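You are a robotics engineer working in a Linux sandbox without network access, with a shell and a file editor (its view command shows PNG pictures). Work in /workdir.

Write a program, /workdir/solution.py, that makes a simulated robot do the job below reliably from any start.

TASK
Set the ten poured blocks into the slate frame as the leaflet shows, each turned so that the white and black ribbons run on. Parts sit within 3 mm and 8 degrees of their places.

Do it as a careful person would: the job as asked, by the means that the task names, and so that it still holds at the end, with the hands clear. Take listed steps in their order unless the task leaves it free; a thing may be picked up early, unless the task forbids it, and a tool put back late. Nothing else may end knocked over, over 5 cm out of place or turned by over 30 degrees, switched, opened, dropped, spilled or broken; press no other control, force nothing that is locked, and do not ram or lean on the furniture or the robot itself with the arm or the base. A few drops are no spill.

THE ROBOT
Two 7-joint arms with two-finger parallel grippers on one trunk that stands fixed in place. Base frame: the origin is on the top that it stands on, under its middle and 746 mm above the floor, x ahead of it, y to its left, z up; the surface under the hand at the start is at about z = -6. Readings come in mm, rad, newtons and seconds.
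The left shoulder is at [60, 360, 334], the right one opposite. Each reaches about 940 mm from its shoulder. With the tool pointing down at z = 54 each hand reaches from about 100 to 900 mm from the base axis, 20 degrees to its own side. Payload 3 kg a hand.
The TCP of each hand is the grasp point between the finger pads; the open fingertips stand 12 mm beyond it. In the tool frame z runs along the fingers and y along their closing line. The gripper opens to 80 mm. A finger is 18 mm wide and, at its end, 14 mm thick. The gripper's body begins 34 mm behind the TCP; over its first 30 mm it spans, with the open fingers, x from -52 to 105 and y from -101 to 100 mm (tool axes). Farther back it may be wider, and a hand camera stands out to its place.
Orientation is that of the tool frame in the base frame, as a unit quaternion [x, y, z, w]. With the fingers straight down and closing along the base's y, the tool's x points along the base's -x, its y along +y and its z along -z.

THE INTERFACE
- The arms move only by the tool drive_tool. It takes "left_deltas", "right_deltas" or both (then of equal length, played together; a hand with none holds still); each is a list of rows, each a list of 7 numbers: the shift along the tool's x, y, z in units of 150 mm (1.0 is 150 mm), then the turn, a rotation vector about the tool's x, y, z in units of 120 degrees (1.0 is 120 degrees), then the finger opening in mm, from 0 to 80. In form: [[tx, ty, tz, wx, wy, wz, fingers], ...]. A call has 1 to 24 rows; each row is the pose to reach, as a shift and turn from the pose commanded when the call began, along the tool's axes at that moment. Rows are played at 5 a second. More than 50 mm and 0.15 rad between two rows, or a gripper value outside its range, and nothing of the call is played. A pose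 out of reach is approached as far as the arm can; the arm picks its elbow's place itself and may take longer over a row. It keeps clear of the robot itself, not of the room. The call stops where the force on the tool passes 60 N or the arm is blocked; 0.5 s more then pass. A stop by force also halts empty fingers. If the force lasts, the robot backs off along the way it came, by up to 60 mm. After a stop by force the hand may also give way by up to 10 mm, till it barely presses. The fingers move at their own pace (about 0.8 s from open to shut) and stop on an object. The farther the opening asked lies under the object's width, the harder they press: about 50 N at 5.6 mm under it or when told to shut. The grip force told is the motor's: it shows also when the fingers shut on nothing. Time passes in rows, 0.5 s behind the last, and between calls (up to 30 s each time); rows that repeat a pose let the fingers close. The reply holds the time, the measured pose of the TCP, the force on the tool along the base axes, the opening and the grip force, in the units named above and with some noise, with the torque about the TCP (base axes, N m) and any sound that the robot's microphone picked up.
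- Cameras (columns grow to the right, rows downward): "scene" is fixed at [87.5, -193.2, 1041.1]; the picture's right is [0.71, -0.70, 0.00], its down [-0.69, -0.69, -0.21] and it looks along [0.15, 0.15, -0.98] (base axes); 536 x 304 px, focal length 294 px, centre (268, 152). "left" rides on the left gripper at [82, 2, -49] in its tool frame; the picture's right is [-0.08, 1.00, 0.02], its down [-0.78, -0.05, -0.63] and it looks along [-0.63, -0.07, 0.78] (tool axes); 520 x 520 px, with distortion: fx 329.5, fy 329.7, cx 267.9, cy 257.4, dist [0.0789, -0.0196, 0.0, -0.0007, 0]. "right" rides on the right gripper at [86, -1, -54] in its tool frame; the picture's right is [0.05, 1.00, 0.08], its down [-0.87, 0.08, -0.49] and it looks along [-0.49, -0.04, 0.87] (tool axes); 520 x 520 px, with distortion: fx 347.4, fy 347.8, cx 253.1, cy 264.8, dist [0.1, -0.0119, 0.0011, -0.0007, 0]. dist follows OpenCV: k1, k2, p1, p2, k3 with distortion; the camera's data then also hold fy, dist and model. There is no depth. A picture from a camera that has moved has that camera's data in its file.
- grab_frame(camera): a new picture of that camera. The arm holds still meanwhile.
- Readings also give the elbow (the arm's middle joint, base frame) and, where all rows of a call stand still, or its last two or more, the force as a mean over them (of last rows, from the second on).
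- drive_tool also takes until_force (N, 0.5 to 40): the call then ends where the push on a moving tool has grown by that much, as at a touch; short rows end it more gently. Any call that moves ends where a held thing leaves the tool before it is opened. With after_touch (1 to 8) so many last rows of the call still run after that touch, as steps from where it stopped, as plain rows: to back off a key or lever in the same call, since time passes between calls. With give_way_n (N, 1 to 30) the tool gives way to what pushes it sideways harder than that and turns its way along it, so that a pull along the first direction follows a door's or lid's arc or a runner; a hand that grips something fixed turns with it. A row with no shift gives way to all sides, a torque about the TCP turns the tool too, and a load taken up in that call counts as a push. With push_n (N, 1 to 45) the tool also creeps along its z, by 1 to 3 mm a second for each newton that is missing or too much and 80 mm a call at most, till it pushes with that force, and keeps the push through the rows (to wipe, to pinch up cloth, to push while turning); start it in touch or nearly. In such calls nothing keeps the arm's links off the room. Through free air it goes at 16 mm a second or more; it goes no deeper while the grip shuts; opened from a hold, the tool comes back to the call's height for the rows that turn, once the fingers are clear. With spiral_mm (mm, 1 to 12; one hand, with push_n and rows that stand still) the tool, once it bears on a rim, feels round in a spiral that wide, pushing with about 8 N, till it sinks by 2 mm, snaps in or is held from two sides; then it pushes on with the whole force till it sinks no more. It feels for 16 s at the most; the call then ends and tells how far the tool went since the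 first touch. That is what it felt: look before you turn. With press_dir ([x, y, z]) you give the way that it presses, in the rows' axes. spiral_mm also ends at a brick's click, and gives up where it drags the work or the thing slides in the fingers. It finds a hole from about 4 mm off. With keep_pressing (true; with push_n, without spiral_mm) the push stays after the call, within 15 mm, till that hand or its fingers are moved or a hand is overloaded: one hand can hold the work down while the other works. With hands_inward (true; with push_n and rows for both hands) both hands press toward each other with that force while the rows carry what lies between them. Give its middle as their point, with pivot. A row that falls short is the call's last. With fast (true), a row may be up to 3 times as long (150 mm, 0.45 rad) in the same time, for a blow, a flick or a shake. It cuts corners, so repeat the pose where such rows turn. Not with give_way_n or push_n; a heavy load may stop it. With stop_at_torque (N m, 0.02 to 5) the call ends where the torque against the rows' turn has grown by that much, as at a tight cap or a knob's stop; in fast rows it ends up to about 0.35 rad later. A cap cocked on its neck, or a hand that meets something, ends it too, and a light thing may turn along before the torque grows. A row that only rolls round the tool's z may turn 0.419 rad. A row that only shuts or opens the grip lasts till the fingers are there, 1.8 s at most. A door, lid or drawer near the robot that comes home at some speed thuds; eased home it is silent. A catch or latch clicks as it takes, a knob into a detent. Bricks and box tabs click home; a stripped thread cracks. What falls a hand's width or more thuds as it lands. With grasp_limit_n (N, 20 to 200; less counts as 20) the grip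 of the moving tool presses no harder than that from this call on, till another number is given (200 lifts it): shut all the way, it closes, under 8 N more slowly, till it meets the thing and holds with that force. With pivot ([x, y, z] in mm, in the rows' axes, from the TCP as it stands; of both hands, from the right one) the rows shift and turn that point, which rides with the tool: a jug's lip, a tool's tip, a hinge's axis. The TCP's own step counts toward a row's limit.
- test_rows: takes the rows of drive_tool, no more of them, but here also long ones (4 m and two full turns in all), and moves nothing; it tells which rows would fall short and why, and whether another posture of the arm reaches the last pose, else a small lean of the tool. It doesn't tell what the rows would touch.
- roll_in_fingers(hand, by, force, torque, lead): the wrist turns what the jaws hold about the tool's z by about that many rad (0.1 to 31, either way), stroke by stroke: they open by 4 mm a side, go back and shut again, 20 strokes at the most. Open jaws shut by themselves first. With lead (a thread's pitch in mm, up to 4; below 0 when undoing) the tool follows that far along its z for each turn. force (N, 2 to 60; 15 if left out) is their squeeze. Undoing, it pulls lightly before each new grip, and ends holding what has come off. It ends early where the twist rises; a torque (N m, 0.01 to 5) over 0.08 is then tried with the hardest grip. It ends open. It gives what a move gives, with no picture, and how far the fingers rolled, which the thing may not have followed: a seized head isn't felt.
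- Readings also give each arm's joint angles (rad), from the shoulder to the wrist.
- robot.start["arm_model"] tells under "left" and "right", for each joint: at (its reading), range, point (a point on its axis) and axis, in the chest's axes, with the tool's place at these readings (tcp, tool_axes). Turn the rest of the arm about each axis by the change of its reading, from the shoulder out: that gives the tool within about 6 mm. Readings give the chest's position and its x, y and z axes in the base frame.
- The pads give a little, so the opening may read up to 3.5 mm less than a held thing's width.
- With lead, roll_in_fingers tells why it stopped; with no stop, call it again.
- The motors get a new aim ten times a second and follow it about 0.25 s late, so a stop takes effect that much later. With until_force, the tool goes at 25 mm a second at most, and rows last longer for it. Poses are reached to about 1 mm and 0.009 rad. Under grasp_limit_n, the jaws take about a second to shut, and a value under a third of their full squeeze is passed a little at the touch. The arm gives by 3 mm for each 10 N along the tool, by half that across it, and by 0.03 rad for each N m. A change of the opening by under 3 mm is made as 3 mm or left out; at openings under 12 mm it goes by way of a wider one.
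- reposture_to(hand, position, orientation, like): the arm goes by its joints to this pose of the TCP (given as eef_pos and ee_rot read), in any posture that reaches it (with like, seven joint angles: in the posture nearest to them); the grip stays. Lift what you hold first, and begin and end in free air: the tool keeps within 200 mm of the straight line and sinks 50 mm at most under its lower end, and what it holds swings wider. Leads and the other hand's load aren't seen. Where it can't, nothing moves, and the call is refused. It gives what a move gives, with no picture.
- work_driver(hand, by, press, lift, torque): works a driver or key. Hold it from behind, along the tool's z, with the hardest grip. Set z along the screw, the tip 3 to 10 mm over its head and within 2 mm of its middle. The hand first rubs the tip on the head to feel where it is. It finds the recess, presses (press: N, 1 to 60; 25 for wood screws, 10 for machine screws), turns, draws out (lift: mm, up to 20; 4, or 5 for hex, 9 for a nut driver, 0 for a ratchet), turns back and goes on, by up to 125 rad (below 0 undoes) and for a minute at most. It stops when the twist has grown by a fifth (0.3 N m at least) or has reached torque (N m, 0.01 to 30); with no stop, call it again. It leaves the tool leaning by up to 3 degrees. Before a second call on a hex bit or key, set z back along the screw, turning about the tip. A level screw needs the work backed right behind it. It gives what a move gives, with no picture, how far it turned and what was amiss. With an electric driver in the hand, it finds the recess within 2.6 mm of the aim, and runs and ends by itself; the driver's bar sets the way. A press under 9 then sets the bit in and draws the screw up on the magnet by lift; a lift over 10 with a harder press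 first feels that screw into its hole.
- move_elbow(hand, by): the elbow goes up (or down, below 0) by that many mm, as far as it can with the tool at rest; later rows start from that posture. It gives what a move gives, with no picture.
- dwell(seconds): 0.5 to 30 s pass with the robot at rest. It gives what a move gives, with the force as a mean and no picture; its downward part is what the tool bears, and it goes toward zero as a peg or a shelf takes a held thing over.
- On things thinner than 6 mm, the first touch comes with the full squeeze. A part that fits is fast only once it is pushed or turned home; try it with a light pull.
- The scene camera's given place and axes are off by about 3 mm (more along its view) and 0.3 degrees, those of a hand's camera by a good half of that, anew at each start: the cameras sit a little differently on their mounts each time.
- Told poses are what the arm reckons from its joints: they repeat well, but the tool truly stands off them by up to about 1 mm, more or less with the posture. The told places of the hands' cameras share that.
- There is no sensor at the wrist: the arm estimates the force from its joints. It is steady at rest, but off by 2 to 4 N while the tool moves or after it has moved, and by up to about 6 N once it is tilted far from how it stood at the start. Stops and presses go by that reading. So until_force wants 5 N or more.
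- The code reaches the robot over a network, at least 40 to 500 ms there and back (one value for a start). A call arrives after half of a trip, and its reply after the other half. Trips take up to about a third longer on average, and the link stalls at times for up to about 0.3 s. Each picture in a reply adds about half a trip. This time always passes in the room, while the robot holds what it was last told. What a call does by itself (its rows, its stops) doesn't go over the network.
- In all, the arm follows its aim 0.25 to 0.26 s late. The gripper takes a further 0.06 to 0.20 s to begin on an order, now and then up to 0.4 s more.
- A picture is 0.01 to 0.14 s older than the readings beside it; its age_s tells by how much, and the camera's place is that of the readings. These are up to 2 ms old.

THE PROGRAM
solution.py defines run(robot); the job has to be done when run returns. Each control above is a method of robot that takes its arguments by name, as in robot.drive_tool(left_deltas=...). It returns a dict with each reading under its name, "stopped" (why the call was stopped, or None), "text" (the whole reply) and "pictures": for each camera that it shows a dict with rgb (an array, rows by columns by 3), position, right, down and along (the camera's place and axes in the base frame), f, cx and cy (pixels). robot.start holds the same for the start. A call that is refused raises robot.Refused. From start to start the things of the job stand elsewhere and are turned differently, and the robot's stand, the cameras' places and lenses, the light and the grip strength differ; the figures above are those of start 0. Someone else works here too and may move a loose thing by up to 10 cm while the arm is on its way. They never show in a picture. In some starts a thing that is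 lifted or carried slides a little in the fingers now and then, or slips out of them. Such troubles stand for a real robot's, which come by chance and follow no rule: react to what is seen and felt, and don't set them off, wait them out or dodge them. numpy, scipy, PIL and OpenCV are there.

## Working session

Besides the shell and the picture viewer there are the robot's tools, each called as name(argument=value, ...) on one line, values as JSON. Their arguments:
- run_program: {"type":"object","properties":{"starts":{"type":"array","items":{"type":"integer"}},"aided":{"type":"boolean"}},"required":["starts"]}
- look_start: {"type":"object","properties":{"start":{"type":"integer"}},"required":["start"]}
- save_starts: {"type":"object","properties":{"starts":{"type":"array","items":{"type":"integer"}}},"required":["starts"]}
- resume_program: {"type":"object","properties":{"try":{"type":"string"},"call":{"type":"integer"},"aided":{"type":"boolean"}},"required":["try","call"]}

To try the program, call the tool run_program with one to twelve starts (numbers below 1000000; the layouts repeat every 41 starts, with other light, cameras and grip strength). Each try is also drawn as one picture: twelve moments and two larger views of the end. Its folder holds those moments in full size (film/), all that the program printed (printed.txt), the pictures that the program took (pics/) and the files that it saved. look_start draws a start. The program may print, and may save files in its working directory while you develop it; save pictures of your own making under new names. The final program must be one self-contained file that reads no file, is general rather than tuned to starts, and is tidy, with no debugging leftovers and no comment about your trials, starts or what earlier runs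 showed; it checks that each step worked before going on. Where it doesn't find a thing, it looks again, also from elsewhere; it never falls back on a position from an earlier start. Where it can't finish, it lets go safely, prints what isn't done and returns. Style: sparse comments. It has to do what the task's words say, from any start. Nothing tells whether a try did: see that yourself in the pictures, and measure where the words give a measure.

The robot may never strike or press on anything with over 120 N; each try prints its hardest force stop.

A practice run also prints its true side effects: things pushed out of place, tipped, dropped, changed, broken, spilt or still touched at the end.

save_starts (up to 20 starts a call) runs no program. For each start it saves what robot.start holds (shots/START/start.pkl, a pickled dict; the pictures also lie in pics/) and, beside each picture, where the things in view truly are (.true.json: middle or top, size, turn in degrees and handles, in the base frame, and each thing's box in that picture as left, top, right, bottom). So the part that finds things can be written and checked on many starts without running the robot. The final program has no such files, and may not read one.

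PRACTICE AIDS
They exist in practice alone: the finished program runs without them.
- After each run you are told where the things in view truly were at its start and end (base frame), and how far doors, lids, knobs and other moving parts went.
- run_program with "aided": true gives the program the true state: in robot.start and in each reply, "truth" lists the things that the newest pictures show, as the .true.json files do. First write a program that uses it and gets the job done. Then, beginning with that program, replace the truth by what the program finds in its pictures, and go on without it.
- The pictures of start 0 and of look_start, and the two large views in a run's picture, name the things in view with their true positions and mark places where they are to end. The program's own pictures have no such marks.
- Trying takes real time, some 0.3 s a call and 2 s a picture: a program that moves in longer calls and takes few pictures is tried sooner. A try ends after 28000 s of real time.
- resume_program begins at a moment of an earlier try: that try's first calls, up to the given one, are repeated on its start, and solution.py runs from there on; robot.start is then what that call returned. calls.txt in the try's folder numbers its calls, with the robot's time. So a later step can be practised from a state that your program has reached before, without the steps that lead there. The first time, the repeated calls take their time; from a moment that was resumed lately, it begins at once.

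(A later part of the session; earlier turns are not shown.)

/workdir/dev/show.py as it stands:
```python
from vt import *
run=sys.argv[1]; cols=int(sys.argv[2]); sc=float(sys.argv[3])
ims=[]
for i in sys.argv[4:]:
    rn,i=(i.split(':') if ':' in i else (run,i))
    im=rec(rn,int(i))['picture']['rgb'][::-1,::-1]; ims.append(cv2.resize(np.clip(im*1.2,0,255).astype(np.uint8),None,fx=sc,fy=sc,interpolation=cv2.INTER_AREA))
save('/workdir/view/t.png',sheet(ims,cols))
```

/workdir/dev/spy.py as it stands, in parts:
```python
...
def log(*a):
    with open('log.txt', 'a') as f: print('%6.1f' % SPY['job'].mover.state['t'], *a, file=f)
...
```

```bash
cd /workdir; cat > dev/lg.sh <<'E'
#!/bin/bash
# lg.sh RUN t0 t1 [width]
awk -v a=$2 -v b=$3 '$1+0>=a && $1+0<=b' /workdir/runs/$1/log.txt | sed -E 's/np.float64//g; s/\| t:.*//; s/([0-9]\.[0-9]{2})[0-9]+/\1/g; s/ +/ /g; s/\[[0-9. ]+\] missing/missing/' | grep -v "^ *[0-9.]* \(recover\|free_hands\|put_back\|miss\)" | cut -c1-${4:-200}
E
chmod +x dev/lg.sh; dev/lg.sh 022_start3 47 80; grep -n "set_fingers<pick" runs/022_start3/all.txt | head -2 | sed -E 's/(left|right)_(joint angles|elbow|moment|ee_rot): [^;]*;//g' | cut -c1-500; echo; dev/lg.sh 022_start2 343 800 | grep -v "find_blocks\|lumps\|search_at\|track_frame" | head -60
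```

```text
 47.9 agreed -> T(70 left [1, 0, 0, False] 57 False) 
 51.5 find_blocks [[v13] False] -> S[0.75 0.75] missing []
 51.5 locate_block [v13 8] -> True S[0.75 0.75] [254.9 -11.9 -3.56 -1.65 0. ]err[ 0.9 0.1 -1.14 0.44] tilt0
 58.6 !! pick block 8 was not caught 
 62.5 track_frame [[v14 v15]] -> True S[0.80 0.80] [374.74 -83.48 267.68 -2.96 43.07] err[-0.26 0.52 -0.34]
 62.5 find_blocks [[v14 v15]] -> S[0.66 0.66 0.62 0.62 0.69 0.67 0.60 0.56] missing []
 62.5 agreed -> T(67 right [0, 0, 0, False] 57 False) 
 71.5 find_blocks [[v16] False] -> S[0.81 0.81] missing []
 71.5 locate_block [v16 8] -> True S[0.81 0.81 0.78 0.78] [200.09 7.87 -2.64 -1.63 0. ]err[ 1.09 -1.13 -0.22 0.35] tilt0
 78.7 pick [8 T(67 right [0, 0, 0, False] 57 False)] -> True 
20:46 drive_tool set_fingers<pick<pick t: 55.9 ; left_eef_pos: [255.0, -12.4, 18.0] ;  left_contact_force: [0.4, -0.5, -0.2] ; left_mean force: [0.28, -0.38, -0.14] ;  left_opening: 0.0 ; left_finger_force: 24.3 ;   right_eef_pos: [342.5, -462.8, 521.9] ;  right_contact_force: [-0.8, 0.2, -1.2] ; right_mean force: [-0.75, 0.3, -1.24] ;  right_opening: 80.0 ; right_finger_force: 0.0 ;   left joints allow a turn about the tool's z of: [5.585, -1.92] ; chest position: [0.2, 0.1, 334.0] ; chest axes
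21:47 drive_tool set_fingers<pick<pick t: 57.4 ; left_eef_pos: [255.0, -12.4, 18.0] ;  left_contact_force: [0.4, -0.3, -0.2] ; left_mean force: [0.26, -0.37, -0.14] ;  left_opening: 57.5 ; left_finger_force: 0.0 ;   right_eef_pos: [342.5, -462.8, 521.9] ;  right_contact_force: [-0.7, 0.3, -1.3] ; right_mean force: [-0.73, 0.3, -1.23] ;  right_opening: 80.0 ; right_finger_force: 0.1 ;   left joints allow a turn about the tool's z of: [5.585, -1.92] ; chest position: [0.2, 0.1, 334.0] ; chest axes

 343.8 DROP 6 table [287.64 -3.76 95.07 0.3 0.7 ] [260.0, 101.0, 15.0] tilt 180
 343.8 !! work practice drop of 6 over table: [260.0, 101.0, 15.0] tilt 180 
 366.9 find_tumbled [[v43 v44 v45] [256. 96. 19.99]] -> True S[0.70 0.70 0.42 0.42 0.69 0.70 0.71 0.70] 6:[259.53 100.44 -5.07 1.69 3.14] err[ -0.47 -0.56 -2.14 179.86] tilt180
 371.4 agreed -> T(136 right [0, (0.95), (14.84), True, array([ 0. , 0. , -14.84]), (3.13)] 64 False) 
 376.5 locate_block [v46 6] -> True S[0.91 0.93] [259.85 100.76 -6.47 1.69 3.14]err[ -0.15 -0.24 -3.54 179.89] tilt180
 380.7 force right pick g stopped in row 5 (right hand): the force on the tool changed by as much as was asked; the commanded pose now lies on the row's line, as far along as the tool got [259.5 104.9
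 383.4 !! pick block 6 was not caught 
 386.7 agreed -> T(125 right [2, (-0.45), (17.85), True, array([ -9.93, 0. , -14.84]), (3.13)] 64 False) 
 399.5 locate_block [v49 6] -> True S[0.79 0.81] [260.73 97.84 -4.06 1.7 3.13]err[ 0.73 -3.16 -1.01 -179.74] tilt180
 408.0 pick [6 T(125 right [2, (-0.45), (17.85), True, array([ -9.93, 0. , -14.84]), (3.13)] 64 False)] -> True 
 415.6 locate_load [v50 L(6 [-2.01 0.66 25.53] [ 0.28 -175.09 0.16])] -> True S[0.74 0.74 0.87 0.86] err[ -0.56 -2.19 -2.59 -179.86] tilt100
 424.7 lower [[220. 100. -5.02 4.61 1.74]] -> None 
 435.7 find_tumbled [[v51 v52 v53] [224. 108. 19.98]] -> True S[0.37 0.37 0.59 0.64 0.61 0.63 0.66 0.66] 6:[221.63 105.72 -5.21 1.48 1.58] err[ -0.37 -0.28 -2.24 -179.24] tilt90
 435.7 tip_over [[220. 100. -5.02 4.61 1.74]] -> None 
 440.5 agreed -> T(137 left [2, (-0.45), (0.0), True, array([0., 0., 0.]), (1.57)] 64 False) 
 448.7 locate_block [v54 6] -> True S[0.90 0.91] [220.97 105.24 -3.95 1.47 1.58]err[ -1.03 -0.76 -0.89 -179.85] tilt90
 456.3 pick [6 T(137 left [2, (-0.45), (0.0), True, array([0., 0., 0.]), (1.57)] 64 False)] -> True 
 460.1 locate_load [v55 L(6 [0.04 0.19 6.11] [ 0.1 -90.68 -0.5 ])] -> True S[0.77 0.77 0.77 0.77] err[ 0.31 -0.05 -0.61 0.55] tilt170
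 469.1 lower [[220. 100. -5.02 7.75 0.18]] -> None 
 485.1 find_tumbled [[v56 v57 v58] [216. 108. 19.98]] -> True S[0.75 0.76 0.43 0.44 0.45 0.43 0.46 0.44] 6:[220.28 103.46 -4.88 -1.68 3.14] err[ 0.28 3.46 -78.92 179.75] tilt170
 485.1 tip_over [[220. 100. -5.02 7.75 0.18]] -> None 
 489.7 agreed -> T(98 left [0, (0.95), (0.0), True, array([0., 0., 0.]), (3.13)] 64 False) 
 494.0 locate_block [v59 6] -> True S[0.84 0.84] [220.52 104.45 -4.85 -1.67 3.14]err[ 0.52 4.45 -78.89 -179.88] tilt170
 501.6 pick [6 T(98 left [0, (0.95), (0.0), True, array([0., 0., 0.]), (3.13)] 64 False)] -> True 
 507.0 locate_load [v60 L(6 [0.55 0.48 5.71] [ -0.08 179.83 -0.18])] -> True S[0.76 0.76 0.76 0.76] err[ -1.81 1.1 0.11 -177.38] tilt100
 515.9 lower [[220. 100. -5.02 9.32 1.74]] -> None 
 535.6 find_tumbled [[v61 v62 v63] [224. 108. 19.98]] -> True S[0.35 0.34 0.62 0.65 0.37 0.39 0.64 0.65] 6:[222.48 99.32 -5.07 -0.09 1.57] err[ -0.52 -0.68 -2.23 -179.04] tilt90
 535.6 tip_over [[220. 100. -5.02 9.32 1.74]] -> None 
 539.9 agreed -> T(118 left [0, (0.95), (22.59), True, array([-21.34, 0. , 7.42]), (1.56)] 64 False) 
 544.5 locate_block [v64 6] -> True S[0.76 0.77] [222.46 100.41 -6.16 -0.06 1.57]err[ -0.54 0.41 -3.32 -177.73] tilt90
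 552.5 pick [6 T(118 left [0, (0.95), (22.59), True, array([-21.34, 0. , 7.42]), (1.56)] 64 False)] -> True 
 560.7 locate_load [v65 L(6 [-12.97 0.71 24.2 ] [-1.47 90.1 0.2 ])] -> True S[0.71 0.74 0.71 0.74] err[-2.48 1. -0.45 -0.03] tilt170
 569.7 lower [[220. 100. -5.02 9.32 0.17]] -> None 
 589.4 find_tumbled [[v66 v67 v68] [232. 104. 19.98]] -> True S[0.73 0.74 0.75 0.75 0.48 0.48 0.44 0.45] 6:[228.42 98.63 -4.86 -1.65 3.14] err[ 5.42 -0.37 -78. 91.2 ] tilt170
 589.4 tip_over [[220. 100. -5.02 9.32 0.17]] -> None 
 594.5 agreed -> T(89 left [0, (0.95), (0.0), True, array([0., 0., 0.]), (3.14)] 64 False) 
 598.9 locate_block [v69 6] -> True S[0.82 0.82] [228.8 99.24 -4.68 -1.65 3.14]err[ 5.8 0.24 -77.81 91.46] tilt170
 606.2 pick [6 T(89 left [0, (0.95), (0.0), True, array([0., 0., 0.]), (3.14)] 64 False)] -> True 
 611.7 locate_load [v70 L(6 [0.4 0.37 5.22] [ -0.28 179.71 -0.03])] -> True S[0.75 0.76 0.77 0.77] err[-1.95 0.94 -0.67 90.15] tilt100
 620.5 lower [[220. 100. -5.02 9.32 1.74]] -> None 
 639.8 find_tumbled [[v71 v72 v73] [224. 104. 19.98]] -> True S[0.37 0.34 0.60 0.65 0.66 0.69 0.24 0.25] 6:[222.82 98.4 -5. -0.08 1.58] err[ -0.18 -0.6 -2.11 -88.75] tilt90
 639.8 tip_over [[220. 100. -5.02 9.32 1.74]] -> None 
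 644.3 agreed -> T(123 left [0, (0.95), (25.99), True, array([-21.34, 0. , 14.84]), (1.57)] 64 False) 
 648.8 locate_block [v74 6] -> True S[0.72 0.75] [222.52 99.53 -6.4 -0.07 1.58]err[ -0.48 0.53 -3.51 -87.83] tilt90
 656.5 pick [6 T(123 left [0, (0.95), (25.99), True, array([-21.34, 0. , 14.84]), (1.57)] 64 False)] -> True 
 664.3 locate_load [v75 L(6 [-8.58 -0.06 29.51] [-1.59 90.77 0.15])] -> True S[0.68 0.76 0.71 0.76] err[ -2.37 1.34 -1.23 -89.95] tilt170
 673.4 lower [[220. 100. -5.02 9.32 0.18]] -> None 
 693.3 find_tumbled [[v76 v77 v78] [216. 104. 19.98]] -> True S[0.74 0.74 0.49 0.47 0.74 0.76 0.48 0.48] 6:[222.46 98.07 -4.74 -0.1 3.14] err[-0.54 0.07 -1.82 89.43] tilt180
 693.3 tip_over [[220. 100. -5.02 9.32 0.18]] -> None 
 697.7 agreed -> T(84 left [2, (-0.45), (14.84), True, array([ 0. , 0. , -14.84]), (3.14)] 64 False) 
 705.1 locate_block [v79 6] -> True S[0.85 0.87] [220.32 99.35 -4.74 -0.09 3.15]err[-2.68 1.35 -1.65 89.74] tilt180
 712.9 pick [6 T(84 left [2, (-0.45), (14.84), True, array([ 0. , 0. , -14.84]), (3.14)] 64 False)] -> True 
 718.4 locate_load [v80 L(6 [ 5.88 -0.03 18.25] [ -0.58 -179.74 0.09])] -> True S[0.78 0.78 0.78 0.78] err[ 0.17 0.66 -0.76 90.49] tilt100
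 727.3 lower [[220. 100. -5.02 7.75 1.74]] -> None 
 746.2 find_tumbled [[v81 v82 v83] [212. 100. 19.98]] -> True S[0.46 0.44 0.44 0.48 0.73 0.77 0.73 0.76] 6:[219.48 97.67 -4.87 1.43 1.58] err[-0.52 -0.33 -1.97 90.01] tilt90
 746.2 tip_over [[220. 100. -5.02 7.75 1.74]] -> None 
 750.6 agreed -> T(140 left [2, (-0.45), (0.0), True, array([0., 0., 0.]), (1.57)] 64 False) 
 758.8 locate_block [v84 6] -> True S[0.71 0.70] [218.67 96.18 -4.05 1.43 1.57]err[-1.33 -1.82 -1.2 89.95] tilt90
 766.4 pick [6 T(140 left [2, (-0.45), (0.0), True, array([0., 0., 0.]), (1.57)] 64 False)] -> True 
 770.2 locate_load [v85 L(6 [-0.57 -0.43 4.21] [ 0.07 -90.67 -0.64])] -> True S[0.57 0.58 0.62 0.63] err[-0.2 -0.39 -1.93 89.6 ] tilt10
```

```bash
cd /workdir/dev; python show.py 022_start5 3 0.8 61 62 63 64 65 25; ./lg.sh 022_start5 482 520
```

```text
 482.6 DROP 6 block [ 423.85 -260.37 93.39 -1.01 0.01] [448.0, 270.0, 12.0] tilt 0
 482.6 !! work practice drop of 6 over block: [448.0, 270.0, 12.0] tilt 0 
 488.8 track_frame [[v61 v62]] -> True S[0.80 0.80] [354.39 61.3 276.5 -4.68 44.88] err[ 0.39 0.3 -0.52]
 488.8 find_blocks [[v61 v62]] -> S[0.70 0.67 0.77 0.77 0.76 0.76] missing [6]
 488.8 lumps [[v61 v62]] -> [[336. 8. 20.32] [636. 324. 20.32] [ 92. 464. 20.32]] S[] 
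 492.3 find_blocks [[v63] True] -> S[0.75 0.75] missing [6]
 492.3 lumps [[v63]] -> [] S[] 
 495.7 find_blocks [[v64] True] -> S[0.64 0.64 0.54 0.60 0.70 0.69] missing [6]
 495.7 lumps [[v63 v64]] -> [[ 316. -248. 20.32]] S[] 
 499.9 find_blocks [[v65] True] -> S[0.76 0.75] missing [6]
 499.9 lumps [[v63 v64 v65]] -> [[ 320. -244. 20.32]] S[] 
 499.9 find_tumbled [[v63 v64 v65] [ 423.5 -260.7 93.3 -1.01 0.02]] -> False S[0.38 0.40 0.55 0.52 0.69] 
 499.9 search_at [[ 423.5 -260.7 93.3 -1.01 0.02]] -> [[ 320. -244. 20.32]] 
 504.1 find_blocks [[v66] True] -> S[0.72 0.73 0.62 0.63 0.66 0.68 0.69 0.71] missing [6]
 504.1 lumps [[v66]] -> [[336. 4. 20.32]] S[] 
 508.4 find_blocks [[v67] True] -> S[0.84 0.87 0.50 0.51 0.76 0.78 0.84 0.86] missing [6]
 508.4 lumps [[v66 v67]] -> [[336. 0. 20.32]] S[] 
 515.7 find_blocks [[v68] True] -> S[0.72 0.58 0.75 0.82 0.83 0.87 0.79 0.74] missing [6]
 515.7 lumps [[v66 v67 v68]] -> [[ 308. -208. 20.32] [348. 8. 20.32]] S[] 
 515.7 find_tumbled [[v66 v67 v68] [348. 8. 20.32]] -> False S[0.42 0.39 0.69 0.68 0.88 0.78 0.94] 
 515.7 search_at [[336. 8. 20.32]] -> [[ 308. -208. 20.32] [348. 8. 20.32]] 
```

View /workdir/view/t.png

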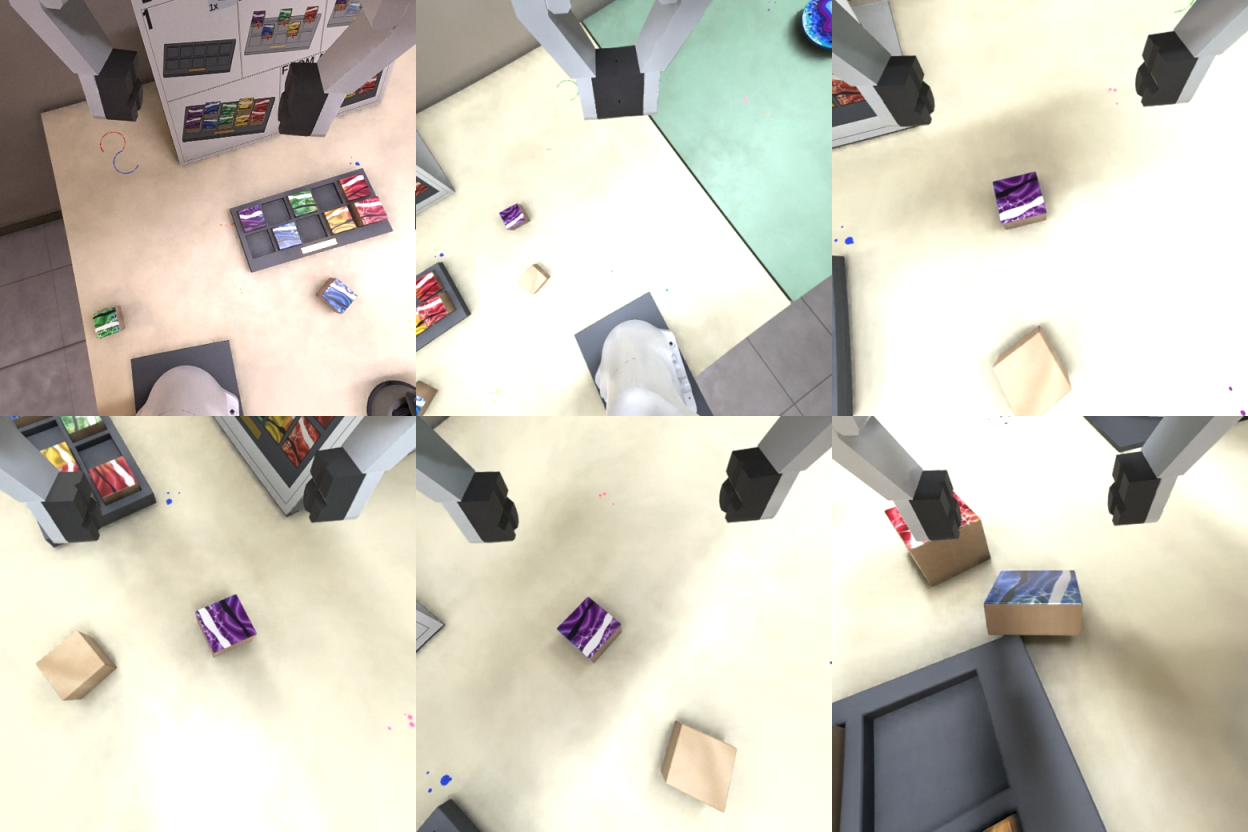

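```bash
cd /workdir/dev; grep " force " ../runs/022_start2/log.txt | sed 's/stopped in.*got//' | cut -c1-250; cat call.py; grep -n "<pick" ../runs/022_start2/all.txt | grep -E "t: 3(7[6-9]|8[0-3])" | sed -E 's/left_[^;]*;//g; s/right_(joint angles|elbow|ee_rot): [^;]*;//g' | cut -c1-330; ./lg.sh 022_start9 35 67; python show.py 022_start2 3 0.8 46 51 52 022_start9:13 022_start9:14 022_start9:15
```

```text
 380.7 force right pick g  [259.5  104.9   31.5    1.7    0.95] [2.0, -2.4, 3.3] [ 0.84  1.    0.57  1.54 -0.7   1.75  0.  ]
"""python dev/call.py RUN hand first last"""
import sys,re
run,hand,a,b=sys.argv[1],sys.argv[2],int(sys.argv[3]),int(sys.argv[4])
for l in open(f'/workdir/runs/{run}/all.txt'):
    if a<=int(l.split()[0])<=b:
        parts=l.strip().split(' ; ')
        print(parts[0],'|',' '.join(p.split('_',1)[1].replace('contact_','').replace('joint angles','q') for p in parts if p.startswith(hand+'_') and 'elbow' not in p),'STOP' if 'stopped' in l else '')
148:235 drive_tool drive<drive<move<pick t: 376.5 ;         right_eef_pos: [257.0, 104.5, 104.2] ;  right_contact_force: [1.5, -2.6, 1.9] ; right_moment: [0.48, 0.05, 0.0] ; right_opening: 63.9 ; right_finger_force: 0.1 ;   right joints allow a turn about the tool's z of: [2.269, -3.84] ; chest position: [0.0, 0.1, 333.8] ; ches
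149:237 drive_tool drive<drive<move<pick t: 378.4 ;         right_eef_pos: [260.4, 105.6, 48.0] ;  right_contact_force: [1.9, -2.6, 1.5] ; right_moment: [0.26, 0.18, -0.12] ; right_opening: 63.9 ; right_finger_force: 0.0 ;   right joints allow a turn about the tool's z of: [2.269, -3.84] ; chest position: [0.0, 0.1, 333.8] ; che
150:238 drive_tool drive<drive<pick t: 380.7 ;         right_eef_pos: [259.5, 104.9, 31.5] ;  right_contact_force: [2.0, -2.4, 3.3] ; right_moment: [0.21, 0.09, 0.0] ; right_opening: 63.9 ; right_finger_force: 0.1 ;   right joints allow a turn about the tool's z of: [2.443, -3.84] ; chest position: [0.0, 0.1, 333.8] ; chest axes
151:239 drive_tool set_fingers<pick<pick t: 381.9 ;          right_eef_pos: [259.5, 104.9, 31.5] ;  right_contact_force: [2.0, -1.5, 1.9] ; right_mean force: [2.05, -1.77, 2.24] ; right_moment: [0.22, 0.15, 0.06] ; right_opening: 67.9 ; right_finger_force: 0.0 ;   right joints allow a turn about the tool's z of: [2.443, -3.84] ;
152:240 drive_tool drive<drive<pick t: 383.4 ;         right_eef_pos: [258.9, 105.7, 105.7] ;  right_contact_force: [0.8, -1.2, 0.8] ; right_moment: [0.23, 0.0, -0.05] ; right_opening: 67.9 ; right_finger_force: 0.1 ;   right joints allow a turn about the tool's z of: [2.269, -3.84] ; chest position: [0.0, 0.1, 333.8] ; chest ax
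 36.9 calibrate [[v0 v1 v2 v3 v4 v5 v6 v7 v8 v9 v10 v11]] -> True S[0.88 0.88 0.89 0.89 0.91 0.91 0.87 0.88] [437.76 -83.07 86.21 -4.02 49.32] err[-0.24 -0.07 0.2 ][array([-0.95, 1.47, 1.65, 0.13, -0.
 40.6 read_leaflet [v12] -> True S[0.71 0.71] 
 40.6 find_blocks [[v0 v1 v2 v3 v4 v5 v6 v7 v8 v9 v10 v11]] -> S[0.64 0.63 0.68 0.67 0.63 0.65 0.74 0.74] missing [1, 9]
 40.6 lumps [[v0 v1 v2 v3 v4 v5 v6 v7 v8 v9 v10 v11]] -> [[184. 104. 20.98] [ 260. -188. 20.98] [472. 640. 20.98]] S[] 
 47.1 find_blocks [[v13] False] -> S[0.53 0.53 0.71 0.71 0.71 0.71] missing [1, 9]
 47.1 lumps [[v13]] -> [[180. 100. 20.98]] S[] 
 50.4 find_blocks [[v14] False] -> S[0.72 0.73 0.65 0.63] missing [1, 9]
 50.4 lumps [[v13 v14]] -> [[184. 96. 20.98]] S[] 
 54.4 find_blocks [[v15] False] -> S[0.73 0.74 0.72 0.72 0.68 0.71] missing [1, 9]
 54.4 lumps [[v13 v14 v15]] -> [[184. 100. 20.98]] S[] 
 54.4 find_tumbled [[v13 v14 v15] [184. 100. 20.98]] -> False S[0.44 0.44 0.62 0.67 0.57 0.62 0.51 0.30] 
 54.4 search_at [[184. 104. 20.98]] -> [[184. 100. 20.98]] 
 62.0 find_blocks [[v16] False] -> S[0.72 0.73 0.78 0.76 0.71 0.71] missing [1, 9]
 62.0 lumps [[v16]] -> [[ 244. -308. 20.98] [ 244. -192. 20.98]] S[] 
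 64.2 find_blocks [[v17] False] -> S[0.78 0.78 0.68 0.68 0.70 0.72 0.76 0.75] missing []
 64.2 search_at [[ 260. -188. 20.98]] -> [[ 251.83 -218.57 -4.02 0. 0. ]] 
 66.6 agreed -> T(64 left [2, 0, 0, False] 63 False) 
```

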